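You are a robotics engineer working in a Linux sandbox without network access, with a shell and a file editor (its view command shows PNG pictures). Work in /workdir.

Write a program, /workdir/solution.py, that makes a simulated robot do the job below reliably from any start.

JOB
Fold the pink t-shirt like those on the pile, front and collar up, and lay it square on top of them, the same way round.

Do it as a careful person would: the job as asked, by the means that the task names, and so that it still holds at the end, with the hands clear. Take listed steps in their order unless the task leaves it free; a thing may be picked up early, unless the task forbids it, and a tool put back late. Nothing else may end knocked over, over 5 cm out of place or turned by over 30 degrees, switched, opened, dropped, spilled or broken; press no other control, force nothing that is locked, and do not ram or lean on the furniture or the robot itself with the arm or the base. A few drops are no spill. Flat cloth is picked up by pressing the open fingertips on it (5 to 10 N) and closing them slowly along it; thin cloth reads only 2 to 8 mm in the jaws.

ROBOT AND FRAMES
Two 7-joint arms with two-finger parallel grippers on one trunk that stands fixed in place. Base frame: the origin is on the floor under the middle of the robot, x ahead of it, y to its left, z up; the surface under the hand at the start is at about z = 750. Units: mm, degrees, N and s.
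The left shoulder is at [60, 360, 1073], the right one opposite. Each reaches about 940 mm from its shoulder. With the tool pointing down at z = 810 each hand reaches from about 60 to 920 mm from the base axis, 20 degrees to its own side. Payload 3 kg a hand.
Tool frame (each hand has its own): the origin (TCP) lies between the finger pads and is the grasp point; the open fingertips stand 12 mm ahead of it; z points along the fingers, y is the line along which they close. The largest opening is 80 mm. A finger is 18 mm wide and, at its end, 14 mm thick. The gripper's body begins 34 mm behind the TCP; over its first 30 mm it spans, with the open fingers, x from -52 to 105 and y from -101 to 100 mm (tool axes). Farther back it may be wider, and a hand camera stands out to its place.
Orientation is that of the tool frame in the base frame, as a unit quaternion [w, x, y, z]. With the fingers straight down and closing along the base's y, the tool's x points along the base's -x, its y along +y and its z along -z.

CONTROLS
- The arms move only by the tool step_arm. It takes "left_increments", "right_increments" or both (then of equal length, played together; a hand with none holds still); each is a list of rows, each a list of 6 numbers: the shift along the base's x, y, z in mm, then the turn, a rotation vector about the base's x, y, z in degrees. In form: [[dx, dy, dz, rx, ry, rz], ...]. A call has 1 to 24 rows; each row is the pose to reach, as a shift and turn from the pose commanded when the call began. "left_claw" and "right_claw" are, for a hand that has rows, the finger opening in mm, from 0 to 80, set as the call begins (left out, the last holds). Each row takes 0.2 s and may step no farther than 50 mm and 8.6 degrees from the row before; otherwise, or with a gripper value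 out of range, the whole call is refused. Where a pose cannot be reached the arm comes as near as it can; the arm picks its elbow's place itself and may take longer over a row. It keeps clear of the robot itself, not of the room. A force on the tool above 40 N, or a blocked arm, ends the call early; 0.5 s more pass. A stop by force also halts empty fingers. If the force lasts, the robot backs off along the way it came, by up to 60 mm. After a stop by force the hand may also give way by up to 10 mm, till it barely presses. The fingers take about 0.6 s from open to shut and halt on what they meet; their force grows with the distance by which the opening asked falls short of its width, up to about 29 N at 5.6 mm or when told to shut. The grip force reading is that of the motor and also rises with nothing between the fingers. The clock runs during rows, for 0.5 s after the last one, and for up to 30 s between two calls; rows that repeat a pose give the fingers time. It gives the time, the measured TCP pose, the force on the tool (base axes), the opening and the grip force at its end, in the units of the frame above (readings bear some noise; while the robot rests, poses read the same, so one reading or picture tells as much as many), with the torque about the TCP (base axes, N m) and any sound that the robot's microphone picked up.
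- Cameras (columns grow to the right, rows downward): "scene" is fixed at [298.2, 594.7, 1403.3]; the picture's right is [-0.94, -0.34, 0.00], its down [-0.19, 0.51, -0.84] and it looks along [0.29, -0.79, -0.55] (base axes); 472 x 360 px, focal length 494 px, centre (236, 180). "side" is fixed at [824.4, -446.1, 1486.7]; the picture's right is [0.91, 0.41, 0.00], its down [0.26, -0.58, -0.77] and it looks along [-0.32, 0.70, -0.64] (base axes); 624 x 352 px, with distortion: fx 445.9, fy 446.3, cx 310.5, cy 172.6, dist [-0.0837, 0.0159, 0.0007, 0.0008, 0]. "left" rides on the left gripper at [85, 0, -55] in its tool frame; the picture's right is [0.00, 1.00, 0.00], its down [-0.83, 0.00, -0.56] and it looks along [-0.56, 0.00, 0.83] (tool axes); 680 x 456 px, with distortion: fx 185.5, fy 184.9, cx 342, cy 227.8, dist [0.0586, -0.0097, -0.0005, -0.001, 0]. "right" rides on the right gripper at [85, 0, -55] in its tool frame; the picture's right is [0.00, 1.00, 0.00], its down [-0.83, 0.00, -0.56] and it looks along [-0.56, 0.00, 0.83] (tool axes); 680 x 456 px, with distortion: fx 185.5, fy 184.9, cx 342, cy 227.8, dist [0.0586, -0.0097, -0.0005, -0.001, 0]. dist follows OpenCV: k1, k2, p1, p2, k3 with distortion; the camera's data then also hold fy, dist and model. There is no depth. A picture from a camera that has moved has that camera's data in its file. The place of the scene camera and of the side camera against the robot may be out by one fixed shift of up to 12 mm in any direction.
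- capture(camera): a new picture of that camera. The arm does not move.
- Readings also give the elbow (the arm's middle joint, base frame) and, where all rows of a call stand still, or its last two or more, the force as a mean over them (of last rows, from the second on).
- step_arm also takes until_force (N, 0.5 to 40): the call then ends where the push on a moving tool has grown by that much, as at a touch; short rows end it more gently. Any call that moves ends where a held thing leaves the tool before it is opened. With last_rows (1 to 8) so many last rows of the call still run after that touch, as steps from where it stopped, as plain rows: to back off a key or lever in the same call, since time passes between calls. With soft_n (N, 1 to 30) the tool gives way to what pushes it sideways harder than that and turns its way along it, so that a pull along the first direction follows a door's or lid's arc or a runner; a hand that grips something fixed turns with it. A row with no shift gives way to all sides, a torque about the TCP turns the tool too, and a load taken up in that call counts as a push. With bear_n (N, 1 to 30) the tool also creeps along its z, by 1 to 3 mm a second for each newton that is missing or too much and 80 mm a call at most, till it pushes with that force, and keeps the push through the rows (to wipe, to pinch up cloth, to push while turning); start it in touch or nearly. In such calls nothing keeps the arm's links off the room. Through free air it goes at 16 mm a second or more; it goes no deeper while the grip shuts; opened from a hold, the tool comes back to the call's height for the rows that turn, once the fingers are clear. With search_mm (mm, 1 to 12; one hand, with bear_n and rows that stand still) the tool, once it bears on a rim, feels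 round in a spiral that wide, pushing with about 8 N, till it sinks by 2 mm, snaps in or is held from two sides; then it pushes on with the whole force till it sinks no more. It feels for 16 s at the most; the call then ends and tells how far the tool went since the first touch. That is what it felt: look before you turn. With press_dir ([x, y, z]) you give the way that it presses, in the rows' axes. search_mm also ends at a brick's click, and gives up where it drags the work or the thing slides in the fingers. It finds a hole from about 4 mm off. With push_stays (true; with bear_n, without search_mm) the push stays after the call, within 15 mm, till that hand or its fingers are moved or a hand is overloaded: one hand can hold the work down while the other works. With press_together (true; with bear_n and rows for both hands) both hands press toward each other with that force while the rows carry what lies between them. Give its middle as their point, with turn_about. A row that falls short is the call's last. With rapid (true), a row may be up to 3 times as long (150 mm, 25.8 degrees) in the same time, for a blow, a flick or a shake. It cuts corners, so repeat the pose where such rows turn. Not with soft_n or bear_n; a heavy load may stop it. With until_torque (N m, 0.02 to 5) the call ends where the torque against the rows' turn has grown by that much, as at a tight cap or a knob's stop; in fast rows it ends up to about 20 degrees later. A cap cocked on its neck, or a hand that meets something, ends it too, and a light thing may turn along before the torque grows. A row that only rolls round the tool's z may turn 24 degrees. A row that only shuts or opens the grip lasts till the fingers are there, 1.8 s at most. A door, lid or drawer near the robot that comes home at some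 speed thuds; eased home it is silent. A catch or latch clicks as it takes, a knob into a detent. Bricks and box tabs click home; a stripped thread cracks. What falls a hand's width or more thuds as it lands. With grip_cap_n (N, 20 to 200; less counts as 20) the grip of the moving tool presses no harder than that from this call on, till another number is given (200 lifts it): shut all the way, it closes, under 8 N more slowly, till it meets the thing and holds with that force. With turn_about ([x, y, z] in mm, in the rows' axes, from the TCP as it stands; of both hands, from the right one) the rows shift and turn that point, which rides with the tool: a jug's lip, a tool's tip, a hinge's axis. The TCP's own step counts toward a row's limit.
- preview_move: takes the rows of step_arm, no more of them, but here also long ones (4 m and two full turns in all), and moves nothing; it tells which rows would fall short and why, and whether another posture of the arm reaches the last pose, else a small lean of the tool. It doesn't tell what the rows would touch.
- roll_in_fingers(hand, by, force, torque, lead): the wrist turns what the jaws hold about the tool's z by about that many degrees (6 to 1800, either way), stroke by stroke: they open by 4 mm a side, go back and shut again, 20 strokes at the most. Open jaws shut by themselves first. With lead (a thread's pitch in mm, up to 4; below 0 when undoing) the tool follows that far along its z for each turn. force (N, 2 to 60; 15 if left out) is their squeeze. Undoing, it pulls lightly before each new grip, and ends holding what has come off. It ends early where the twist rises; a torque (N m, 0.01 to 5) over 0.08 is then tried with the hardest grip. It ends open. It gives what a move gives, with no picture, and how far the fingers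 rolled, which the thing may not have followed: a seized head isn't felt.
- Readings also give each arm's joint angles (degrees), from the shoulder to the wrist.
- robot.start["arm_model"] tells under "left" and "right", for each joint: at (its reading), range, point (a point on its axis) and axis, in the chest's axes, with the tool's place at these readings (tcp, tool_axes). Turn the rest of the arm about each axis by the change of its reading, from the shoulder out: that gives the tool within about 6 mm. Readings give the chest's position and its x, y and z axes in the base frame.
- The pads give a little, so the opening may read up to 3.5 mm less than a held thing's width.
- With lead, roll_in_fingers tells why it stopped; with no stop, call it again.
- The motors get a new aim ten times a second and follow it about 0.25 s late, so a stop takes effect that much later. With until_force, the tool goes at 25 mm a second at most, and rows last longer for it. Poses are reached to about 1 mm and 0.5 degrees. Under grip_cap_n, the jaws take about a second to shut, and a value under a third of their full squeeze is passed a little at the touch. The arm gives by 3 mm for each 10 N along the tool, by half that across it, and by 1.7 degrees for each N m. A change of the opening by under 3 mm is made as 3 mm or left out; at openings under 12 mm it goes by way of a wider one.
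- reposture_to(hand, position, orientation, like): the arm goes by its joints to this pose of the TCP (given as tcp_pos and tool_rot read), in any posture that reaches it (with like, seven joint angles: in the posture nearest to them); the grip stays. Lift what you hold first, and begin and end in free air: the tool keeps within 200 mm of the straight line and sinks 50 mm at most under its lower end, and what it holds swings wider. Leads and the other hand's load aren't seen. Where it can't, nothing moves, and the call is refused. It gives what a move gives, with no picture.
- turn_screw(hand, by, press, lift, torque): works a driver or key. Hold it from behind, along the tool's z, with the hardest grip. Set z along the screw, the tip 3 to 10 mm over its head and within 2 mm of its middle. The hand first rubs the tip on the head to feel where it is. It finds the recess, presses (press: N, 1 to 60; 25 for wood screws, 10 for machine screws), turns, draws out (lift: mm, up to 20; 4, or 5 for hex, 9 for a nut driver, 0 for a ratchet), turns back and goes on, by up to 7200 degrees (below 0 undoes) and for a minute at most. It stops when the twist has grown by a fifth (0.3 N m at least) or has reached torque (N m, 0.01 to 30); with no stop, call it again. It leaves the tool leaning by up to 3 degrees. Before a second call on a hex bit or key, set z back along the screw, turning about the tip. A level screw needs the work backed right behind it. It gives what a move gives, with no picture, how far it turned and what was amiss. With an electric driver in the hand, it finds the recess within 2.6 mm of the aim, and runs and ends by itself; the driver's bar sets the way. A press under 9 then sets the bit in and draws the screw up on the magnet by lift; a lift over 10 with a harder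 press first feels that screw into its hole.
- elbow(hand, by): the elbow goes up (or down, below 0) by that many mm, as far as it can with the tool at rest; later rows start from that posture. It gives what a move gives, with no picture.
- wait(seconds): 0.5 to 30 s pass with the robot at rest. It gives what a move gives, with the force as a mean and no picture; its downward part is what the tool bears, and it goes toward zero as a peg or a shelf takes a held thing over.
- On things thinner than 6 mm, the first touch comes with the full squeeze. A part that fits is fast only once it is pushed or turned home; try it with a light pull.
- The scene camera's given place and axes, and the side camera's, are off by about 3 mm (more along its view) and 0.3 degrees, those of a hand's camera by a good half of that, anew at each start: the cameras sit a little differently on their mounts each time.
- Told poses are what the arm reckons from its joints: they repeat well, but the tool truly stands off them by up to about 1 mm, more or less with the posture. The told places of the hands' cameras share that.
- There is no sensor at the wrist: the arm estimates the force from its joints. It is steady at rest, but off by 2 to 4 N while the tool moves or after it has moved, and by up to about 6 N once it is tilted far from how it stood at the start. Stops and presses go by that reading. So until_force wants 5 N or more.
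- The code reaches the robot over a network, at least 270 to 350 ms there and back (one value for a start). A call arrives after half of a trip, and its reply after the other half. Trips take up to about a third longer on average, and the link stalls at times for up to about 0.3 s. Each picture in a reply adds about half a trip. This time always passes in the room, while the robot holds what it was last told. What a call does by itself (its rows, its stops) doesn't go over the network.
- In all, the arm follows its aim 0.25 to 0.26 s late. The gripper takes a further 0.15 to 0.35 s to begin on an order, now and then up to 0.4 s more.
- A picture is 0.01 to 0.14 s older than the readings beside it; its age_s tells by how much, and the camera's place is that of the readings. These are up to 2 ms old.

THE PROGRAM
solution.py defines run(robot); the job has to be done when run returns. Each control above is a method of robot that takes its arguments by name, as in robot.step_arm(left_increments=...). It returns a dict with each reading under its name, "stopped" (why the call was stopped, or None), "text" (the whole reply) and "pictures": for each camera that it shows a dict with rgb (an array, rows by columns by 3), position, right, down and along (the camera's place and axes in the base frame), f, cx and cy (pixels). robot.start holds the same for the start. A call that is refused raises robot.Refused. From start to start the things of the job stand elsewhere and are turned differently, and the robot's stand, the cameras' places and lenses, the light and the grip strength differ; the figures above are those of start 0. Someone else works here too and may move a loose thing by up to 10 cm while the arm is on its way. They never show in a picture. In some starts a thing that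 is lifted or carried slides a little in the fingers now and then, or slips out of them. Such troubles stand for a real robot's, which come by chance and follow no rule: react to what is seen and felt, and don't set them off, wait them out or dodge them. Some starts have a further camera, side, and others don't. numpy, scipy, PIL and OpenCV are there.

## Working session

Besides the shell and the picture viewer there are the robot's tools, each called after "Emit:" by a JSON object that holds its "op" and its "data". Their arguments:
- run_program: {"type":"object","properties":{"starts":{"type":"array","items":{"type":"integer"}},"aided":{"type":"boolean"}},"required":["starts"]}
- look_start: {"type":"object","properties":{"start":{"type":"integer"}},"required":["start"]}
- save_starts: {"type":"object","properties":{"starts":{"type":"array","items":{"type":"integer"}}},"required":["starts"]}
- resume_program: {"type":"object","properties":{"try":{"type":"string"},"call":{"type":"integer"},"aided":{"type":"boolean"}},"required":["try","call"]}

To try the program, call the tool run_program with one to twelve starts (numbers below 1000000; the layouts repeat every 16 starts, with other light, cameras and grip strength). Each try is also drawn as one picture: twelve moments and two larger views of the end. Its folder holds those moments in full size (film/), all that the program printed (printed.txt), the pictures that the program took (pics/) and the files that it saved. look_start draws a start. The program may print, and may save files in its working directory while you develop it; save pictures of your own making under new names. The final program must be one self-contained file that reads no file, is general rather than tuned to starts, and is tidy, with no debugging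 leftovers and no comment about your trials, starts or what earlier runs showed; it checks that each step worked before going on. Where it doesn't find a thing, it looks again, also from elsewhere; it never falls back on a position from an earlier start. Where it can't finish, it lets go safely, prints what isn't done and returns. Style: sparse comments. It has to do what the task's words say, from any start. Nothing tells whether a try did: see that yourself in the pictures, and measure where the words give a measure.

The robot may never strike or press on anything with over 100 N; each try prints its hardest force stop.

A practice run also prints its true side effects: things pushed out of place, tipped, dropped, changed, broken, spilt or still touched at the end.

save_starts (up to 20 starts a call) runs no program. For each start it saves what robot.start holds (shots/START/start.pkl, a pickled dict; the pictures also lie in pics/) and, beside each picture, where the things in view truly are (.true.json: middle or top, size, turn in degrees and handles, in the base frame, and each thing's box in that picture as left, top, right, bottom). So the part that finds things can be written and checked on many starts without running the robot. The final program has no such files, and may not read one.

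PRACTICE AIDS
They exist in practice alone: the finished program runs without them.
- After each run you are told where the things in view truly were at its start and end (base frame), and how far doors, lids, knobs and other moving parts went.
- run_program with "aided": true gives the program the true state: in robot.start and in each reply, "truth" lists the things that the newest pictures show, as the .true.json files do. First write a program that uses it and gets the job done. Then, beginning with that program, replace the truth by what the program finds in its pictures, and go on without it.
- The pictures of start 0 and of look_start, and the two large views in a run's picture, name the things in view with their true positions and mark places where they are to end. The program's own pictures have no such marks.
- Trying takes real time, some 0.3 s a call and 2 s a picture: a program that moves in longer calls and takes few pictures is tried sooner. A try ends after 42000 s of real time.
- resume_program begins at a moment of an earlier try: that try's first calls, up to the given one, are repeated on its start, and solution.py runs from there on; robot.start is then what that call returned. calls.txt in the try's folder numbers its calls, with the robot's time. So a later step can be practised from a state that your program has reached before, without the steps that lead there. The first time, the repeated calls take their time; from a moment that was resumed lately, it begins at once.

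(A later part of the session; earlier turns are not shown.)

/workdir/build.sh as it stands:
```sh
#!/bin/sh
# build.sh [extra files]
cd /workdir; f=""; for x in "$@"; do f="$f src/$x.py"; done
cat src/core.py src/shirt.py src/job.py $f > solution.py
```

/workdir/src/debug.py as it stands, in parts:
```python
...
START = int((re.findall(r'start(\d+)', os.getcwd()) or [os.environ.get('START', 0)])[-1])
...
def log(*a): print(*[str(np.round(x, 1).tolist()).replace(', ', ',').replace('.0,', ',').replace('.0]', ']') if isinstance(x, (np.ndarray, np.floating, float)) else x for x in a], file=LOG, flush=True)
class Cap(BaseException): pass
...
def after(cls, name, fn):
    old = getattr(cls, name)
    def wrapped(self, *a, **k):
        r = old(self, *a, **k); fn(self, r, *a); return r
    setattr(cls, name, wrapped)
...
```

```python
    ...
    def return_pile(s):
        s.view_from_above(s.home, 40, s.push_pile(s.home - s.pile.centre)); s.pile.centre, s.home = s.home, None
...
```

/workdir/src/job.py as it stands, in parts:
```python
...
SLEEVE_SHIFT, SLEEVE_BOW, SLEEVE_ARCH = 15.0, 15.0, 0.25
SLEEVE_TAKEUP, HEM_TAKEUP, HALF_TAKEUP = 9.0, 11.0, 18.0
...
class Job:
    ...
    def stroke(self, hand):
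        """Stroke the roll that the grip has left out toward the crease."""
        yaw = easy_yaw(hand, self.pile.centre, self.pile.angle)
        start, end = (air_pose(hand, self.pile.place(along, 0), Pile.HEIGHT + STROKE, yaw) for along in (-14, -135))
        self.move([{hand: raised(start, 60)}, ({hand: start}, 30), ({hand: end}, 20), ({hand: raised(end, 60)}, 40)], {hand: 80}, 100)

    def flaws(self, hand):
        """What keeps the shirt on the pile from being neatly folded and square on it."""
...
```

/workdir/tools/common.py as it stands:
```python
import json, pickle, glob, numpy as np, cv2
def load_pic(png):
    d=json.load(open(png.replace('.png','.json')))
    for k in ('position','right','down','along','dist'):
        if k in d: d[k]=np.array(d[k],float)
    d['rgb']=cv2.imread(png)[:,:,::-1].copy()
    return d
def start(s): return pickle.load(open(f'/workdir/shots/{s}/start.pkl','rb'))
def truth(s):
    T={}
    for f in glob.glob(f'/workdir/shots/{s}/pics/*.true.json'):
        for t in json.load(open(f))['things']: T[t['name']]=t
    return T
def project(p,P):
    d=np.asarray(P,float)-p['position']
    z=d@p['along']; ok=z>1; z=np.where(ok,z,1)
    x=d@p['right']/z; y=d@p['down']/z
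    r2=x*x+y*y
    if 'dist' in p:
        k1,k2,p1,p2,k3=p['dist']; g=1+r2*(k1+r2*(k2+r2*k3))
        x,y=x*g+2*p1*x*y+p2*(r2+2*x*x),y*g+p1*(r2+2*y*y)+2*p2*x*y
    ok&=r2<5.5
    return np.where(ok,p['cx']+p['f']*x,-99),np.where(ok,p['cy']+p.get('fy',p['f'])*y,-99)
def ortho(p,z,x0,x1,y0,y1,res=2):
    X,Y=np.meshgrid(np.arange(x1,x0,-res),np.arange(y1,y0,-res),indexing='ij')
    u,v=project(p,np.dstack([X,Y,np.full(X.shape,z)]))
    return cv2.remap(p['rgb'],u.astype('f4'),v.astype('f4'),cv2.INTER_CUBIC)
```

```bash
cd /workdir && sed -n 331,640p src/job.py
```

```text
            return self.lay_by_hem(hem, shirt.edge.mean(axis=0), self.front_up(mask) or area(mask) < 1.1e5)
        pairs = [("sleeves", self.share(sleeves))]
        if shirt.error < 8 and area(mask) < 1e5:
            pairs += [("diagonal", self.share([hems[i], sleeves[1 - i]])) for i in (0, 1)]
        else:
            pairs.append(("corners", self.neighbours(mask)))
        for name, pair in pairs:
            if pair and self.lays[-1:] != [name]:
                return self.lay_by_corners(mask, pair, name)
        return self.open_out(self.pick_up(mask), 2)

    def lay_by_corners(self, mask, pair, name):
        self.lays.append(name)
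        self.pinch({h: tip_grip(mask, pair[h]) for h in HANDS})
        return self.stretch_and_lay(500.0 if name == "sleeves" else 552.0)

    def neighbours(self, mask):
        """The sharpest two free corners that are about as far apart as the ends of a hem or a side."""
        found = sharp_corners(mask)
        rated = [(pointed + 30 * sum(np.linalg.norm(tip - other) < 130 for other, _ in found), tip) for tip, pointed in found]
        pairs = sorted(itertools.combinations(rated, 2), key=lambda pair: pair[0][0] + pair[1][0])
        shared = (self.share([a, b]) for (_, a), (_, b) in pairs if 235 < np.linalg.norm(a - b) < 410)
        return next(filter(None, shared), None)

    def ready(self, trunk):
        if trunk.error > 4.8 or trunk.scale.min() < 0.92 or self.front_up(trunk.mask):
            return False
        if min(side * trunk.sleeve_end(side)[1] for side in (1, -1)) < (175 if "hem" in self.lays else 215):
            return False
        return min(self.folding_margins(trunk.place)) > -35

    # ---- folding

    def fold(self, folds, top, land, arch, sweep, centre, bow=0.0):
        """Carry one or two grips from where their cloth belongs over to their goals, and look at the result."""
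        plans = []
        for hands in ([HANDS, HANDS[::-1]] if len(folds) == 2 else [[LEFT], [RIGHT]]):
            grips, goals, yaws, paths = {}, {}, {}, {}
            for hand, (grip, start, goal), (other, _, _) in zip(hands, folds, folds[::-1]):
                grips[hand], goals[hand] = grip, goal
                yaws[hand] = easy_yaw(hand, grip.xy, grip.ridge, 0.0, goal, None if other is grip else other.xy)
                yaw = unwound(hand, grip.xy, press_pose(hand, grip.xy, top, yaws[hand], grip.tilt)[1])
                crest = 14 + arch * np.linalg.norm(goal - start) / 2
                paths[hand] = [air_pose(hand, start + (goal - start) * (1 - np.cos(np.pi * s)) / 2 + bow * np.sin(np.pi * s),
                                        top + s * (land - top) + crest * np.sin(np.pi * s) ** 0.7,
                                        yaw + s * (yaws[hand] - yaw), grip.tilt)
                               for s in np.arange(0.125, 1.01, 0.125).clip(max=0.9999)]
                paths[hand].append(air_pose(hand, goal + sweep * unit(goal - start), land + 2, yaws[hand], grip.tilt))
            margin = alone(hand, grip.xy, goal) if other is grip else min(
                pair_margin(grips[LEFT].xy, grips[RIGHT].xy, PINCH_REACH), pair_margin(goals[LEFT], goals[RIGHT], LOW_REACH))
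            plans.append((margin, grips, yaws, [{h: paths[h][i] for h in hands} for i in range(9)]))
        margin, grips, yaws, legs = max(plans, key=lambda plan: plan[0])
        if margin < -30:
            raise Mishap("the fold is out of reach")
        idle = {h: self.look_pose(h, centre + [-60, SIDE[h] * 400]) for h in HANDS if h not in grips}
        self.pinch(grips, yaws, top, idle, unit(folds[0][2] - folds[0][1]))
        self.move([(legs[0], 25), *legs[1:-1]])
        self.check_hold(grips)
        return self.let_go(centre, list(grips), 26, legs[-1])

    def sleeve_fold(self, trunk, side, crease):
        """A sleeve that trails toward the collar is first drawn out to where it belongs."""
        from_side, _, opening = SLEEVE_FOLD
        along, out = trunk.sleeve_end(side) * [1, side]
        trailing = max(along - SLEEVE[0], 0.0)
        grip = Grip(trunk.place(along, side * (out - from_side)), trunk.angle, opening)
        along, out = along - trailing, max(out, min(out + 1.1 * trailing, SLEEVE[1] - 5)) - from_side
        return grip, trunk.place(along, side * out), trunk.place(along + SLEEVE_SHIFT, side * (2 * (crease + SLEEVE_TAKEUP) - out))

    def hem_fold(self, trunk, side, crease, hem):
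        from_side, from_end, opening = HEM_FOLD
        grip = Grip(trunk.hem_corner(side) + turned((from_end, -side * from_side), trunk.angle), trunk.angle, opening)
        return grip, grip.xy, trunk.place(hem[0] + from_end, side * (2 * (crease + HEM_TAKEUP) - side * hem[1] + from_side))

    def fold_side(self, trunk, side, crease, hem, land):
        """The sleeve, drawn low across the back, turns the whole side over; a hem that stays behind follows."""
        bow = -SLEEVE_BOW * direction(trunk.angle)
        trunk.see(self.fold([self.sleeve_fold(trunk, side, crease)], 3.0, land, SLEEVE_ARCH, 35.0, trunk.centre, bow))
        if side * trunk.side(side, 85, 55) > crease + 30:
            raise Mishap("the sleeve did not stay folded")
        if side * trunk.side(side, -160, 50) > crease + 21:
            trunk.see(self.fold([self.hem_fold(trunk, side, crease, hem)], 3.0, 20.0, 0.7, 1.0, trunk.centre))

    def fold_sides(self, trunk):
        first = min((1, -1), key=lambda side: side * trunk.sleeve_end(side)[1])
        hems = {side: (trunk.end(-1, side * 110), side * HEM[1] * trunk.scale[1]) for side in (1, -1)}
        for side, land in ((first, 16.0), (-first, 24.0)):
            self.fold_side(trunk, side, self.pile.size[1] / 2, hems[side], land)
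        strip = Slab(trunk.mask, trunk.angle)
        if strip.length < 385 or abs(strip.width - self.pile.size[1]) > 28 or strip.fill < 0.9:
            raise Mishap("the sides are not folded straight")
        return strip

    def fold_half(self, strip):
        """Fold the hem over toward the collar; the packet's length runs from the crease to the collar."""
        from_side, from_end, opening = END_FOLD
        crease = strip.length / 2 - self.pile.size[0] + 6 - HALF_TAKEUP
        left, right = (strip.side(side, 28 - strip.length / 2) for side in (1, -1))
        half = max((left - right) / 2 - from_side, 58.0)
        if left - right < 136:
            raise Mishap("the hem is bunched")
        folds = []
        for across in (half, -half):
            along = strip.end(-1, (left + right) / 2 + 0.85 * across) + from_end
            grip = Grip(strip.place(along, (left + right) / 2 + across), strip.angle + 90, opening, 16.0)
            folds.append((grip, grip.xy, strip.place(2 * crease - along, across)))
        packet = Slab(self.fold(folds, 6.0, 36.0, 0.4, 35.0, strip.place(crease + 100, 0)), strip.angle)
        if np.abs(packet.size - self.pile.size).max() > 32 or packet.overhang > 28 or packet.fill < 0.85:
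            raise Mishap("the hem is not folded square")
        return packet

    # ---- stacking

    def stack(self, packet):
        """Lift the packet by its crease, cuffs included, and draw it onto the pile collar first, which turns it face up."""
        pile, depth = self.pile, np.clip(packet.length - COLLAR_TO_CUFFS, 62.0, 78.0)
        opening = min(depth + 9, 80.0)
        middle = np.mean([packet.side(side, 35 - packet.length / 2) for side in (1, -1)])
        grip = Grip(packet.place(packet.end(-1) + depth - opening / 2, middle), packet.angle + 90, opening)
        hang, ahead = packet.length - depth + 27, direction(packet.angle)
        last = depth - 4 - packet.length / 2
        first, top = last + hang + DRAW, Pile.HEIGHT + hang + 20
        hand = min(HANDS, key=lambda h: max(radius(h, pile.place(first, 0)), radius(h, grip.xy)))
        nearer = 0.0
        if radius(hand, pile.place(first, 0)) > LAY_REACH + 40:
            hand, nearer = min(((h, y) for h in HANDS for y in np.arange(-330.0, 331.0, 10.0)),
                               key=lambda plan: abs(plan[1]) + 9 * max(radius(plan[0], pile.place(first, plan[1])) - LAY_REACH, 0))

        def strain(plan):
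            yaw, swing = plan
            return abs(swing) / 20 + max(twist(hand, grip.xy, yaw), twist(hand, pile.place(last, nearer), yaw + swing))

        yaw, swing = min(((wrap(grip.ridge, 180.0) + a, wrap(pile.angle - packet.angle + 180) + b)
                          for a in (-180, 0, 180) for b in (-360, 0, 360)), key=strain)
        self.pinch({hand: grip}, {hand: yaw}, 10.0, self.aside(OTHER[hand], grip.xy), ahead)
        legs = [({hand: air_pose(hand, grip.xy + 15 * ahead, 50, yaw)}, 25),
                ({hand: air_pose(hand, grip.xy + 0.7 * hang * ahead, top + 20, yaw)}, 45)]
        if nearer:
            self.move([*legs, {hand: air_pose(hand, pile.place(60, nearer + SIDE[hand] * 360), top + 20, yaw + swing / 2)}], stride=55)
            self.check_hold([hand])
            self.draw_pile(OTHER[hand], nearer)
            legs, swing, pile = [self.aside(OTHER[hand], self.pile.centre)], swing + wrap(self.pile.angle - pile.angle), self.pile

        def above(along, height):
            return {hand: air_pose(hand, pile.place(along, 0), height, yaw + swing)}

        self.move([*legs, (above(first, top + 20), 40), 1], stride=60)
        self.check_hold([hand])
        self.move([7, above(first, top - 10), above(last + 30, Pile.HEIGHT + 34), (above(last, Pile.HEIGHT + 20), 15)], stride=36)
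        end = above(last - UNCURL, Pile.HEIGHT + STROKE)
        self.move([1, (above(last - 20, Pile.HEIGHT + STROKE - 2), 12), (end, 18), ({hand: raised(end[hand], 60)}, 35)], {hand: 50})
        return hand

    def stroke(self, hand):
        """Stroke the roll that the grip has left out toward the crease."""
        yaw = easy_yaw(hand, self.pile.centre, self.pile.angle)
        start, end = (air_pose(hand, self.pile.place(along, 0), Pile.HEIGHT + STROKE, yaw) for along in (-14, -135))
        self.move([{hand: raised(start, 60)}, ({hand: start}, 30), ({hand: end}, 20), ({hand: raised(end, 60)}, 40)], {hand: 80}, 100)

    def flaws(self, hand):
        """What keeps the shirt on the pile from being neatly folded and square on it."""
        pile, view, pair = self.pile, self.view_from_above(self.pile.centre, Pile.HEIGHT + 14, hand), []
        for across in (50, -50):
            self.move([{hand: self.look_pose(hand, pile.centre + [20, across], 240)}], stride=100)
            pair.append(self.arms.picture(hand))
        self.views = [view]
        packet = Slab(self.cloth(self.views), pile.angle)
        points = turned(places(packet.mask) - pile.centre, -pile.angle)
        edges = np.abs(np.percentile(points, [0.3, 99.7], axis=0)) - pile.size / 2
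        bare = turned(places(opened(view.teal & grown(packet.mask, 60), 4)) - packet.centre, -packet.angle)
        checks = {
            "its size differs from the pile's": np.abs(packet.size - pile.size).max() < 18,
            "it is not square on the pile": np.abs(edges).max() < 20 and abs(wrap(packet.angle - pile.angle)) < 7
                                            and (np.abs(bare) - packet.size / 2).max(initial=0) < 20,
            "a part of it sticks out": packet.overhang < 13 and packet.fill > 0.88,
            "it is not smooth": packet.furrows(view) < 0.22 and packet.crest(pair) < Pile.HEIGHT + 48,
            "its collar is not in the middle": abs(packet.collar_offset(view)) < 23,
            "its front is not up": self.front_up(packet.mask)}
        return [flaw for flaw, sound in checks.items() if not sound]

    # ---- a pile that is out of reach

    def draw_pile(self, hand, shift):
        """Slide the pile sideways with the fingertips on its top."""
        arms, pile, xy = self.arms, self.pile, self.pile.place(-62, 0)
        pose = leaning_pose(hand, xy, Pile.HEIGHT + 2, bearing(hand, xy))
        self.move([{hand: raised(pose, 200)}, {hand: raised(pose, 60)}, ({hand: raised(pose, 10)}, 25)], {hand: 80}, 100)
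        arms.move([({hand: raised(pose, -15)}, 5)], until_force=6)
        self.home = pile.centre if self.home is None else self.home
        arms.move([2, ({hand: arms.shifted(hand, [*turned((0, shift + 6 * np.sign(shift)), pile.angle), 0])}, 14)],
                  bear_n=8, press_dir=[0, 0, -1])
        self.move([{hand: arms.shifted(hand, [0, 0, 90])}])
        self.find_pile(pile.place(0, shift), hand)
        if np.linalg.norm(self.pile.centre - pile.place(0, shift)) > 45:
            raise Mishap("the pile did not come along")

    def push_pile(self, back):
        """Push the pile by its side, below whatever lies on it."""
        hand = max(HANDS, key=lambda h: direction(bearing(h, self.home)) @ back)
        side = self.pile.centre - (self.pile.size[1] / 2 + 5) * unit(back)
        poses = [leaning_pose(hand, side + ahead * unit(back), 15, heading(back))
                 for ahead in np.arange(-45, np.linalg.norm(back), 4)]
        end = max(poses, key=lambda pose: pose[0][:2] @ unit(back) + 9 * min(slack(hand, *pose) - 3, 0))
        clear = (end[0] - [*(60 * unit(back)), 0], end[1])
        self.move([self.aside(OTHER[hand], self.home), {hand: raised(poses[0], 220)}, {hand: raised(poses[0], 50)}], {hand: 80}, 100)
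        self.move([({hand: poses[0]}, 20), ({hand: end}, 14), ({hand: clear}, 25), {hand: raised(clear, 150)}])
        return hand

    def return_pile(self):
        for _ in range(3):
            view = self.view_from_above(self.home, Pile.HEIGHT, self.push_pile(self.home - self.pile.centre))
            top = biggest(opened(view.teal | view.pink, 10), drawn(self.pile.corners() - self.pile.centre + self.home))
            if not top.any():
                break
            self.pile.centre = places(top).mean(axis=0)
            if np.linalg.norm(self.pile.centre - self.home) < 28:
                self.home = None
                return
        raise Trouble("the pile is not back in its place")

    # ---- the whole

    def set_down(self):
        """Lower whatever the hands hold onto the free table, open them and take them up and apart."""
        arms = self.arms
        for hand in filter(self.holds, HANDS):
            xy, height = self.table.roomy_place(arms.pos(hand)[:2]), arms.pos(hand)[2] - TABLE_Z
            arms.move([{hand: air_pose(hand, xy, level, arms.yaw(hand))} for level in (height, min(height, 110))])
        arms.move([1, {h: arms.shifted(h, [0, 0, 40]) for h in HANDS}], dict.fromkeys(HANDS, 46))
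        for hand in HANDS:
            away = unit(arms.pos(hand)[:2] - arms.pos(OTHER[hand])[:2]) + unit(SHOULDER[hand][:2] + [400, 0] - arms.pos(hand)[:2])
            arms.move([{hand: arms.shifted(hand, [*(50 * away), 70])}])

    def recover(self, again):
        arms = self.arms
        holders = [h for h in HANDS if self.holds(h)]
        if holders and not again and self.home is None:
            return self.open_out(holders[0], 1)
        if holders or again or min(arms.pos(h)[2] for h in HANDS) < TABLE_Z + 250:
            self.set_down()
        return self.look(self.spot)

    def make_room(self, mask):
        """Get the shirt off a pile that was drawn near, and out of the way of the hand that pushes the pile back."""
        if (mask & grown(self.pile.mask, 130)).any():
            self.put_down(self.pick_up(mask), self.pile.centre - 400 * unit(self.home - self.pile.centre))
        self.find_pile(self.pile.centre)
        self.return_pile()
        self.find_pile(self.pile.centre)
        return self.look(self.spot)

    def finish(self, hand):
        self.stroke(hand)
        flaws = self.flaws(hand)
        if self.home is not None and (not flaws or self.arms.time > PATIENCE):
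            self.return_pile()
        if flaws and self.arms.time > PATIENCE:
            raise Trouble("the pink t-shirt lies on the pile, but " + " and ".join(flaws))
        return flaws

    def work(self):
        mask, mishaps = self.survey(), 0
        self.find_pile(self.teal_spot(self.views))
        while mishaps < 8:
            try:
                if mask is None:
                    mask = self.recover(mishaps > 1)
                if area(mask) < 8000:
                    mask = self.find_shirt()
                if self.home is not None:
                    mask = self.make_room(mask)
                shirt = Shirt(mask)
                trunk = Trunk(shirt)
                if mishaps < 2 and self.ready(trunk):
                    self.tangled = True
                    packet = self.fold_half(self.fold_sides(trunk))
                    self.find_pile(self.pile.centre)
                    flaws = self.finish(self.stack(packet))
                    if not flaws:
                        return
                    self.note(" and ".join(flaws))
                    mask = self.cloth(self.views)
                elif self.arms.time > 1.4 * PATIENCE:
                    raise Trouble("the pink t-shirt could not be spread out for folding")
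                else:
                    mask = self.spread(shirt)
                mishaps = 0
            except Mishap as mishap:
                self.note(mishap)
                mask, mishaps = None, mishaps + 1 + isinstance(mishap, Blocked)
        raise Trouble("the arms cannot get at the pink t-shirt")

    def note(self, mishap):
        print("Starting again:", mishap)


def run(robot):
    job = Job(robot)
    try:
        job.work()
    except (Trouble, Mishap, robot.Refused) as trouble:
        print("Not done:", trouble)
        job.set_down()
```

```bash
cd /workdir && cat src/debug.py src/var1.py src/real1.py src/ghost.py; cat tools/dry.py
```

```text
import re, os, time, pickle, sys, traceback
START = int((re.findall(r'start(\d+)', os.getcwd()) or [os.environ.get('START', 0)])[-1])
REAL = 'runs' in os.getcwd()
LOG = open('log.txt', 'w') if REAL else sys.stdout
def log(*a): print(*[str(np.round(x, 1).tolist()).replace(', ', ',').replace('.0,', ',').replace('.0]', ']') if isinstance(x, (np.ndarray, np.floating, float)) else x for x in a], file=LOG, flush=True)
class Cap(BaseException): pass
class Spy:
    cap = 1e9; peek = False; prev = ''
    def __init__(s, robot):
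        s.r = robot; s.start = robot.start; s.Refused = robot.Refused; s.t = robot.start.get('t', 0); s.shirt = None; s.n = 0; s.last = robot.start
        s.note(robot.start)
    def note(s, r):
        for t in r.get('truth') or []:
            if 'pink' in t['name']: s.shirt = t
    def where(s):
        f = sys._getframe(2); names = []
        while f and f.f_code.co_name not in ('work', 'run'):
            if f.f_code.co_name not in ('move', 'wrapped', 'picture', '<listcomp>', 'step_arm'): names.append(f.f_code.co_name)
            f = f.f_back
        return '<'.join(names[:2])
    def step_arm(s, **a):
        if s.t > s.cap: raise Cap()
        hs = [h for h in HANDS if h + '_increments' in a]; w = s.where()
        if s.peek:
            opening = [h for h in hs if a.get(h + '_claw', 0) > 0 and s.last[h + '_finger_gap'] < 28]
            for cam in s.peek(w, opening, s.prev): s.capture(cam, 'peek')
        s.prev = w
        t = time.time(); r = s.r.step_arm(**a); s.n += 1; s.last = r
        log('#%d %s t=%.1f +%.1f %dr %.0fs' % (s.n, w, r['t'], r['t'] - s.t, len(a[hs[0] + '_increments']), time.time() - t),
            ' | '.join('%s %s f%s g%.1f j3=%d' % (h[0], np.round(r[h + '_tcp_pos']).astype(int).tolist(), np.round(r[h + '_force']).astype(int).tolist(), r[h + '_finger_gap'], r[h + '_joint angles'][2]) for h in hs).replace(', ', ','), (r['stopped'] or '')[:110])
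        s.t = r['t']; return r
    def preview_move(s, **a):
        r = s.r.preview_move(**a); s.n += 1; log('#%d preview' % s.n, r['text'][:260].replace('\n', ' ')); return r
    def reposture_to(s, **a):
        s.n += 1
        try: r = s.r.reposture_to(**a)
        except s.Refused as e: log('reposture refused', str(e)[:150]); raise
        log('#%d reposture' % s.n, a['hand'], r['t'] - s.t, np.array(r[a['hand'] + '_joint angles'])); s.t = r['t']; s.last = r; return r
    def capture(s, camera, tag='cap'):
        r = s.r.capture(camera=camera); s.n += 1; s.note(r)
        if camera not in r['pictures']: return r
        if REAL: pickle.dump((r['pictures'][camera], s.shirt), open('%s%03d_%s.pkl' % (tag, s.n, camera), 'wb'))
        if s.shirt and r.get('truth') and (camera != 'left' or 'flaws' in s.where()):
            log('#%d %s' % (s.n, tag), camera, np.array(s.shirt['own_corners']), 'neck', np.array(s.shirt['neck']), 'open', str(s.shirt['lies_open']), 'top', s.shirt['top_z'])
        return r
    def __getattr__(s, k): return getattr(s.r, k)
def after(cls, name, fn):
    old = getattr(cls, name)
    def wrapped(self, *a, **k):
        r = old(self, *a, **k); fn(self, r, *a); return r
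    setattr(cls, name, wrapped)
after(Shirt, '__init__', lambda s, r, *a: log('  SHIRT err', s.error, s.centre, s.angle, 'scale', s.scale * 100, 'crease', s.crease, 'area', area(s.mask) / 1e3))
after(Trunk, '__init__', lambda s, r, *a: log('  TRUNK err', s.error, s.centre, s.angle, 'scale', s.scale * 100))
after(Slab, '__init__', lambda s, r, *a: isinstance(s, Pile) or log('  SLAB', s.centre, 'angle', s.angle, 'LxW', s.length, s.width, 'over', s.overhang, 'fill', s.fill * 100))
after(Pile, '__init__', lambda s, r, *a: log('  PILE', s.centre, 'angle', s.angle, 'LxW', s.length, s.width))
after(Table, 'best_place', lambda s, r, *a: log('  place', r[0], r[1], r[2]))
after(Job, 'front_up', lambda s, r, *a: log('  front', r))
after(Job, 'sleeve_fold', lambda s, r, *a: log('  sleeve', a[1], r[0].xy, r[1], r[2]))
after(Job, 'hem_fold', lambda s, r, *a: log('  hemfold', a[1], r[0].xy, r[1], r[2]))
Job.note = lambda s, m: log('  MISHAP', str(m)[:150])
def run(robot):
    robot = Spy(robot); setup(robot); t = time.time()
    try: robot.job = Job(robot); robot.job.work(); end = 'done'
    except Trouble as e: end = 'trouble ' + str(e)
    except Cap: end = 'cap'
    except Exception: end = 'crash'; log(traceback.format_exc())
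    log(end); print(end, round(robot.t), round(time.time() - t))
after(Job, 'flaws', lambda s, r, *a: log('  FLAWS', r))
after(Slab, 'furrows', lambda s, r, *a: log('  furrows', r * 100))
after(Job, 'lay_by_corners', lambda s, r, *a: log('  laid', a[2]))

def variant():
    global SLEEVE_SHIFT, SLEEVE_BOW, SLEEVE_ARCH, UNCURL, STROKES
    k = [0, 1, 2, 5, 6, 9, 10, 13, 15, 7, 4, 8, 12, 11, 3, 14].index(START % 16) % 12
    SLEEVE_SHIFT, SLEEVE_BOW, SLEEVE_ARCH = [(8, 30, 0.3), (18, 35, 0.3), (13, 15, 0.25)][k % 3]
    UNCURL = [90, 90, 90, 0][k % 4]
    STROKES = [(0,), (35, -35)][k // 2 % 2]
    log('VARIANT', SLEEVE_SHIFT, SLEEVE_BOW, SLEEVE_ARCH, UNCURL, STROKES)

after(Slab, 'crest', lambda s, r, *a: log('  crest', r))
def setup(spy):
    variant(); spy.cap = 310
    def finish(s, hand):
        s.flaws(hand); s.stroke(hand); flaws = s.flaws(hand)
        if s.home is not None and (not flaws or spy.t > 215):
            spy.cap += 25; s.return_pile()
        if flaws and spy.t > 215: raise Cap()
        return flaws
    Job.finish = finish
    old = Job.stack
    def stack(s, p):
        spy.cap = max(spy.cap, spy.t + 60); return old(s, p)
    Job.stack = stack

# free-air rehearsal: the cloth is imagined, the arms are real
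import copy
def setup(spy):
    global TABLE_Z
    rng = np.random.default_rng(START); G = {'front': (START // 16) % 2 == 1, 'mask': None}
    if START >= 64: return probe(spy)
    def return_pile(s):
        s.view_from_above(s.home, 40, s.push_pile(s.home - s.pile.centre)); s.pile.centre, s.home = s.home, None
    Job.return_pile = return_pile
    variant(); TAIL = [150, 300, 250][START % 3]
    def shape(centre, angle, creases):
        pts = places(Shirt.DEPTH > 0) - Shirt.ANCHOR
        for c in creases: pts = Shirt.creased(pts, c)
        m = np.zeros(Shirt.DEPTH.shape, bool); ij = np.round(cells(centre + turned(pts, angle))).astype(int)
        m[ij[:, 0].clip(0, m.shape[0] - 1), ij[:, 1].clip(0, m.shape[1] - 1)] = True
        return closed(m, 4)
    old_place = Table.best_place
    def bp(s, *a):
        r = old_place(s, *a); G['place'] = r; return r
    Table.best_place = bp
    real_cloth, real_survey, real_pile = Job.cloth, Job.survey, Job.find_pile
    def cloth(s, views):
        w = [f.name for f in traceback.extract_stack()]
        if 'survey' in w: return real_cloth(s, views)
        _, c, a = G['place']
        if 'take_lowest_point' in w: return drawn(c + turned([(TAIL, 0), (TAIL + 70, 70), (590, 70), (590, -70), (TAIL + 70, -70)], a))
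        if 'put_down' in w or 'make_room' in w: return drawn(s.spot + [(90, 90), (90, -90), (-90, -90), (-90, 90)])
        if 'stretch_and_lay' in w: return shape(c + turned((-85, 0), a), a + 4, [(0, 90)])
        if 'lay_by_hem' in w: G['front'] = False; G['cr'] = []; return shape(c, a, [])
        if 'fold_side' in w:
            G['n'] = G.get('n', 0) + 1
            G['cr'].append((G['side'] * 90, 88))
            return shape(c, a, G['cr'])
        if 'fold_half' in w: return shape(c, a, G['cr'] + [(180, 16) if G['in'] @ direction(a) > 0 else (0, -16)])
        return drawn(s.pile.centre + rng.uniform(-5, 5, 2) + turned([(110, 90), (110, -90), (-110, -90), (-110, 90)], s.pile.angle + rng.uniform(-3, 3)))
    Slab.furrows = lambda s, v: G.setdefault('fu', [0.0] * 9 + [0.5, 0.5] * (START // 32)).pop()
    Job.cloth = cloth; Job.front_up = lambda s, m: G['front'] or any(f.name == 'flaws' for f in traceback.extract_stack())
    fs, fo = Job.fold_side, Job.fold
    def fold_side(s, shirt, side, *a): G['side'] = side; return fs(s, shirt, side, *a)
    def fold(s, folds, *a): G['in'] = folds[0][2] - folds[0][0].xy; return fo(s, folds, *a)
    Job.fold_side, Job.fold = fold_side, fold
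    after(View, '__init__', lambda v, r, *a: any(f.name == 'flaws' for f in traceback.extract_stack()) and v.teal.fill(False))
    spy.cap = 175
    Slab.crest = lambda s, p: 80
    def find_pile(s, near=None, hand=None):
        if s.pile is not None:
            s.view_from_above(near, 30, hand); s.pile = copy.copy(s.pile); s.pile.centre = np.array(near); s.pile.mask = drawn(s.pile.corners())
        if s.pile is None:
            try: real_pile(s, near)
            except Trouble:
                if REAL: raise
                s.pile = Pile.__new__(Pile); s.pile.centre = np.array(spy.r.pile[:2]); s.pile.angle = 46.0 if START % 16 in (4, 8) else 1.0; s.pile.size = np.array([221., 186]); s.pile.mask = drawn(s.pile.centre + [(105, 86), (105, -86), (-105, -86), (-105, 86)])
            global at
            at = lambda xy, height: np.array([xy[0], xy[1], TABLE_Z + height + (72 if REAL else 0)])
    Job.find_pile = find_pile
    Arms.force = lambda s, h: np.array([0, 0, 8.0])
    Arms.gap = lambda s, h: max(4.0, s.last[h + '_finger_gap'])
    mv = Arms.move
    def move(s, legs, *a, **k):
        if 'until_force' in k: legs = [({h: s.shifted(h, (0.2 if START % 2 else 0.01) * (p[0] - s.pos(h))) for h, p in legs[0][0].items()}, 5)]; k = {}
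        bad = [(h, np.round(r[h][0]), round(slack(h, *r[h]))) for r in s.rows(legs, 40) for h in HANDS if slack(h, *r[h]) < 0]
        if bad: log('  SLACK', min(bad, key=lambda b: b[2]))
        why = mv(s, legs, *a, **k)
        if why: log('  WHY', why[:100], {h: np.array(s.last[h + '_joint angles']).round().tolist() for h in HANDS})
        if why and 'force' in why: raise Cap()
    Arms.move = move

def piles(s, tag):
    r = s.arms.robot.capture(camera=RIGHT); r2 = s.arms.robot.capture(camera=LEFT)
    log(tag, [(t['name'][7:12], t['centre'], t['yaw'], t['tilt']) for t in r['truth'] + r2['truth'] if 'folded teal' in t['name']])
def probe(spy):
    def work(s):
        s.survey(); s.find_pile(s.teal_spot(s.views)); piles(s, 'before')
        s.draw_pile(RIGHT, 90.0); piles(s, 'dragged')
        s.return_pile(); piles(s, 'pushed')
    Job.work = work; spy.cap = 70
# dry run of solution.py against a fake robot that only checks the call format
import sys, runpy, numpy as np
sys.path.insert(0,'/workdir/tools')
from common import *
from scipy.spatial.transform import Rotation as Rot
class Fake:
    class Refused(Exception): pass
    def __init__(s,n):
        s.pile={0:(540,-415),12:(540,-415),1:(640,-415),2:(540,-664),3:(540,-664),5:(540,-714),6:(590,-614),7:(540,-614),9:(590,-664),10:(490,-614),11:(490,-614),14:(490,-614),13:(640,-614),15:(640,-664),4:(958,-53),8:(887,-124)}[n%16]; n%=16; s.start=start(n); s.start['truth']=list(truth(n).values()); s.st={k:v for k,v in s.start.items() if k not in('pictures',)}
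    def step_arm(s,**a):
        k=3 if a.get('rapid') else 1; n=set()
        for h in('left','right'):
            if h+'_increments' not in a: assert h+'_claw' not in a; continue
            rows=np.array(a[h+'_increments']); assert 1<=len(rows)<=24; n.add(len(rows))
            P=np.vstack([np.zeros(6),rows])
            assert np.linalg.norm(np.diff(P[:,:3],axis=0),axis=1).max()<=50*k
            Rr=Rot.from_rotvec(P[:,3:],degrees=True); assert np.degrees((Rr[1:]*Rr[:-1].inv()).magnitude()).max()<=8.6*k
            s.st[h+'_tcp_pos']=list(np.array(s.st[h+'_tcp_pos'])+rows[-1,:3])
            q=s.st[h+'_tool_rot']; q=(Rr[-1]*Rot.from_quat(q[1:]+q[:1])).as_quat(); s.st[h+'_tool_rot']=[q[3],q[0],q[1],q[2]]
            if h+'_claw' in a: s.st[h+'_finger_gap']=max(3,a[h+'_claw'])
        assert len(n)==1
        s.st['t']+=0.2*n.pop()+0.85
        return dict(s.st)
    def preview_move(s,**a): return {'text':'ok'}
    def capture(s,camera,**k):
        s.st['t']+=.5
        return dict(stopped=None,truth=s.start['truth'],pictures=s.start['pictures'])
if __name__=='__main__':
    import os
    for n in sys.argv[1:]: os.environ['START']=n; runpy.run_path('/workdir/solution.py')['run'](Fake(int(n)))
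```

```bash
cd /workdir && cat > src/var1.py <<'EOF'

def variant():
    global SLEEVE_SHIFT, SLEEVE_TAKEUP
    if START % 3 == 0: SLEEVE_SHIFT, SLEEVE_TAKEUP = 20.0, 11.0
    log('VARIANT', SLEEVE_SHIFT, SLEEVE_TAKEUP)
EOF
cat > src/real1.py <<'EOF'

after(Slab, 'crest', lambda s, r, *a: log('  crest', r))
after(Slab, 'collar_offset', lambda s, r, *a: log('  collar', r))
def setup(spy):
    variant(); spy.cap = 300
    def finish(s, hand):
        s.stroke(hand); flaws = s.flaws(hand)
        if s.home is not None and (not flaws or spy.t > 215):
            spy.cap += 25; s.return_pile()
        if flaws and spy.t > 215: raise Cap()
        return flaws
    Job.finish = finish
    old = Job.stack
    def stack(s, p):
        spy.cap = max(spy.cap, spy.t + 55); return old(s, p)
    Job.stack = stack
EOF
sed -i 's/    Slab.crest = lambda s, p: 80/    Slab.crest = lambda s, p: 80; Slab.collar_offset = lambda s, v: 0/' src/ghost.py
./build.sh debug var1 ghost && for n in 0 1 4 5 8 11 14 19 23 24 35 42; do (python tools/dry.py $n > v/dry$n.txt 2>&1 &) ; done; sleep 100; for n in 0 1 4 5 8 11 14 19 23 24 35 42; do echo $n $(tail -1 v/dry$n.txt) $(grep -c -E 'WHY|SLACK|MISHAP' v/dry$n.txt); done; nproc
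```

```text
0 done 115 28 0
1 done 113 27 0
4 done 147 25 0
5 done 114 25 0
8 done 145 28 0
11 done 111 26 0
14 done 113 26 0
19 done 114 27 0
23 done 114 28 0
24 done 144 27 0
35 cap 177 30 1
42 cap 177 30 1
2
```

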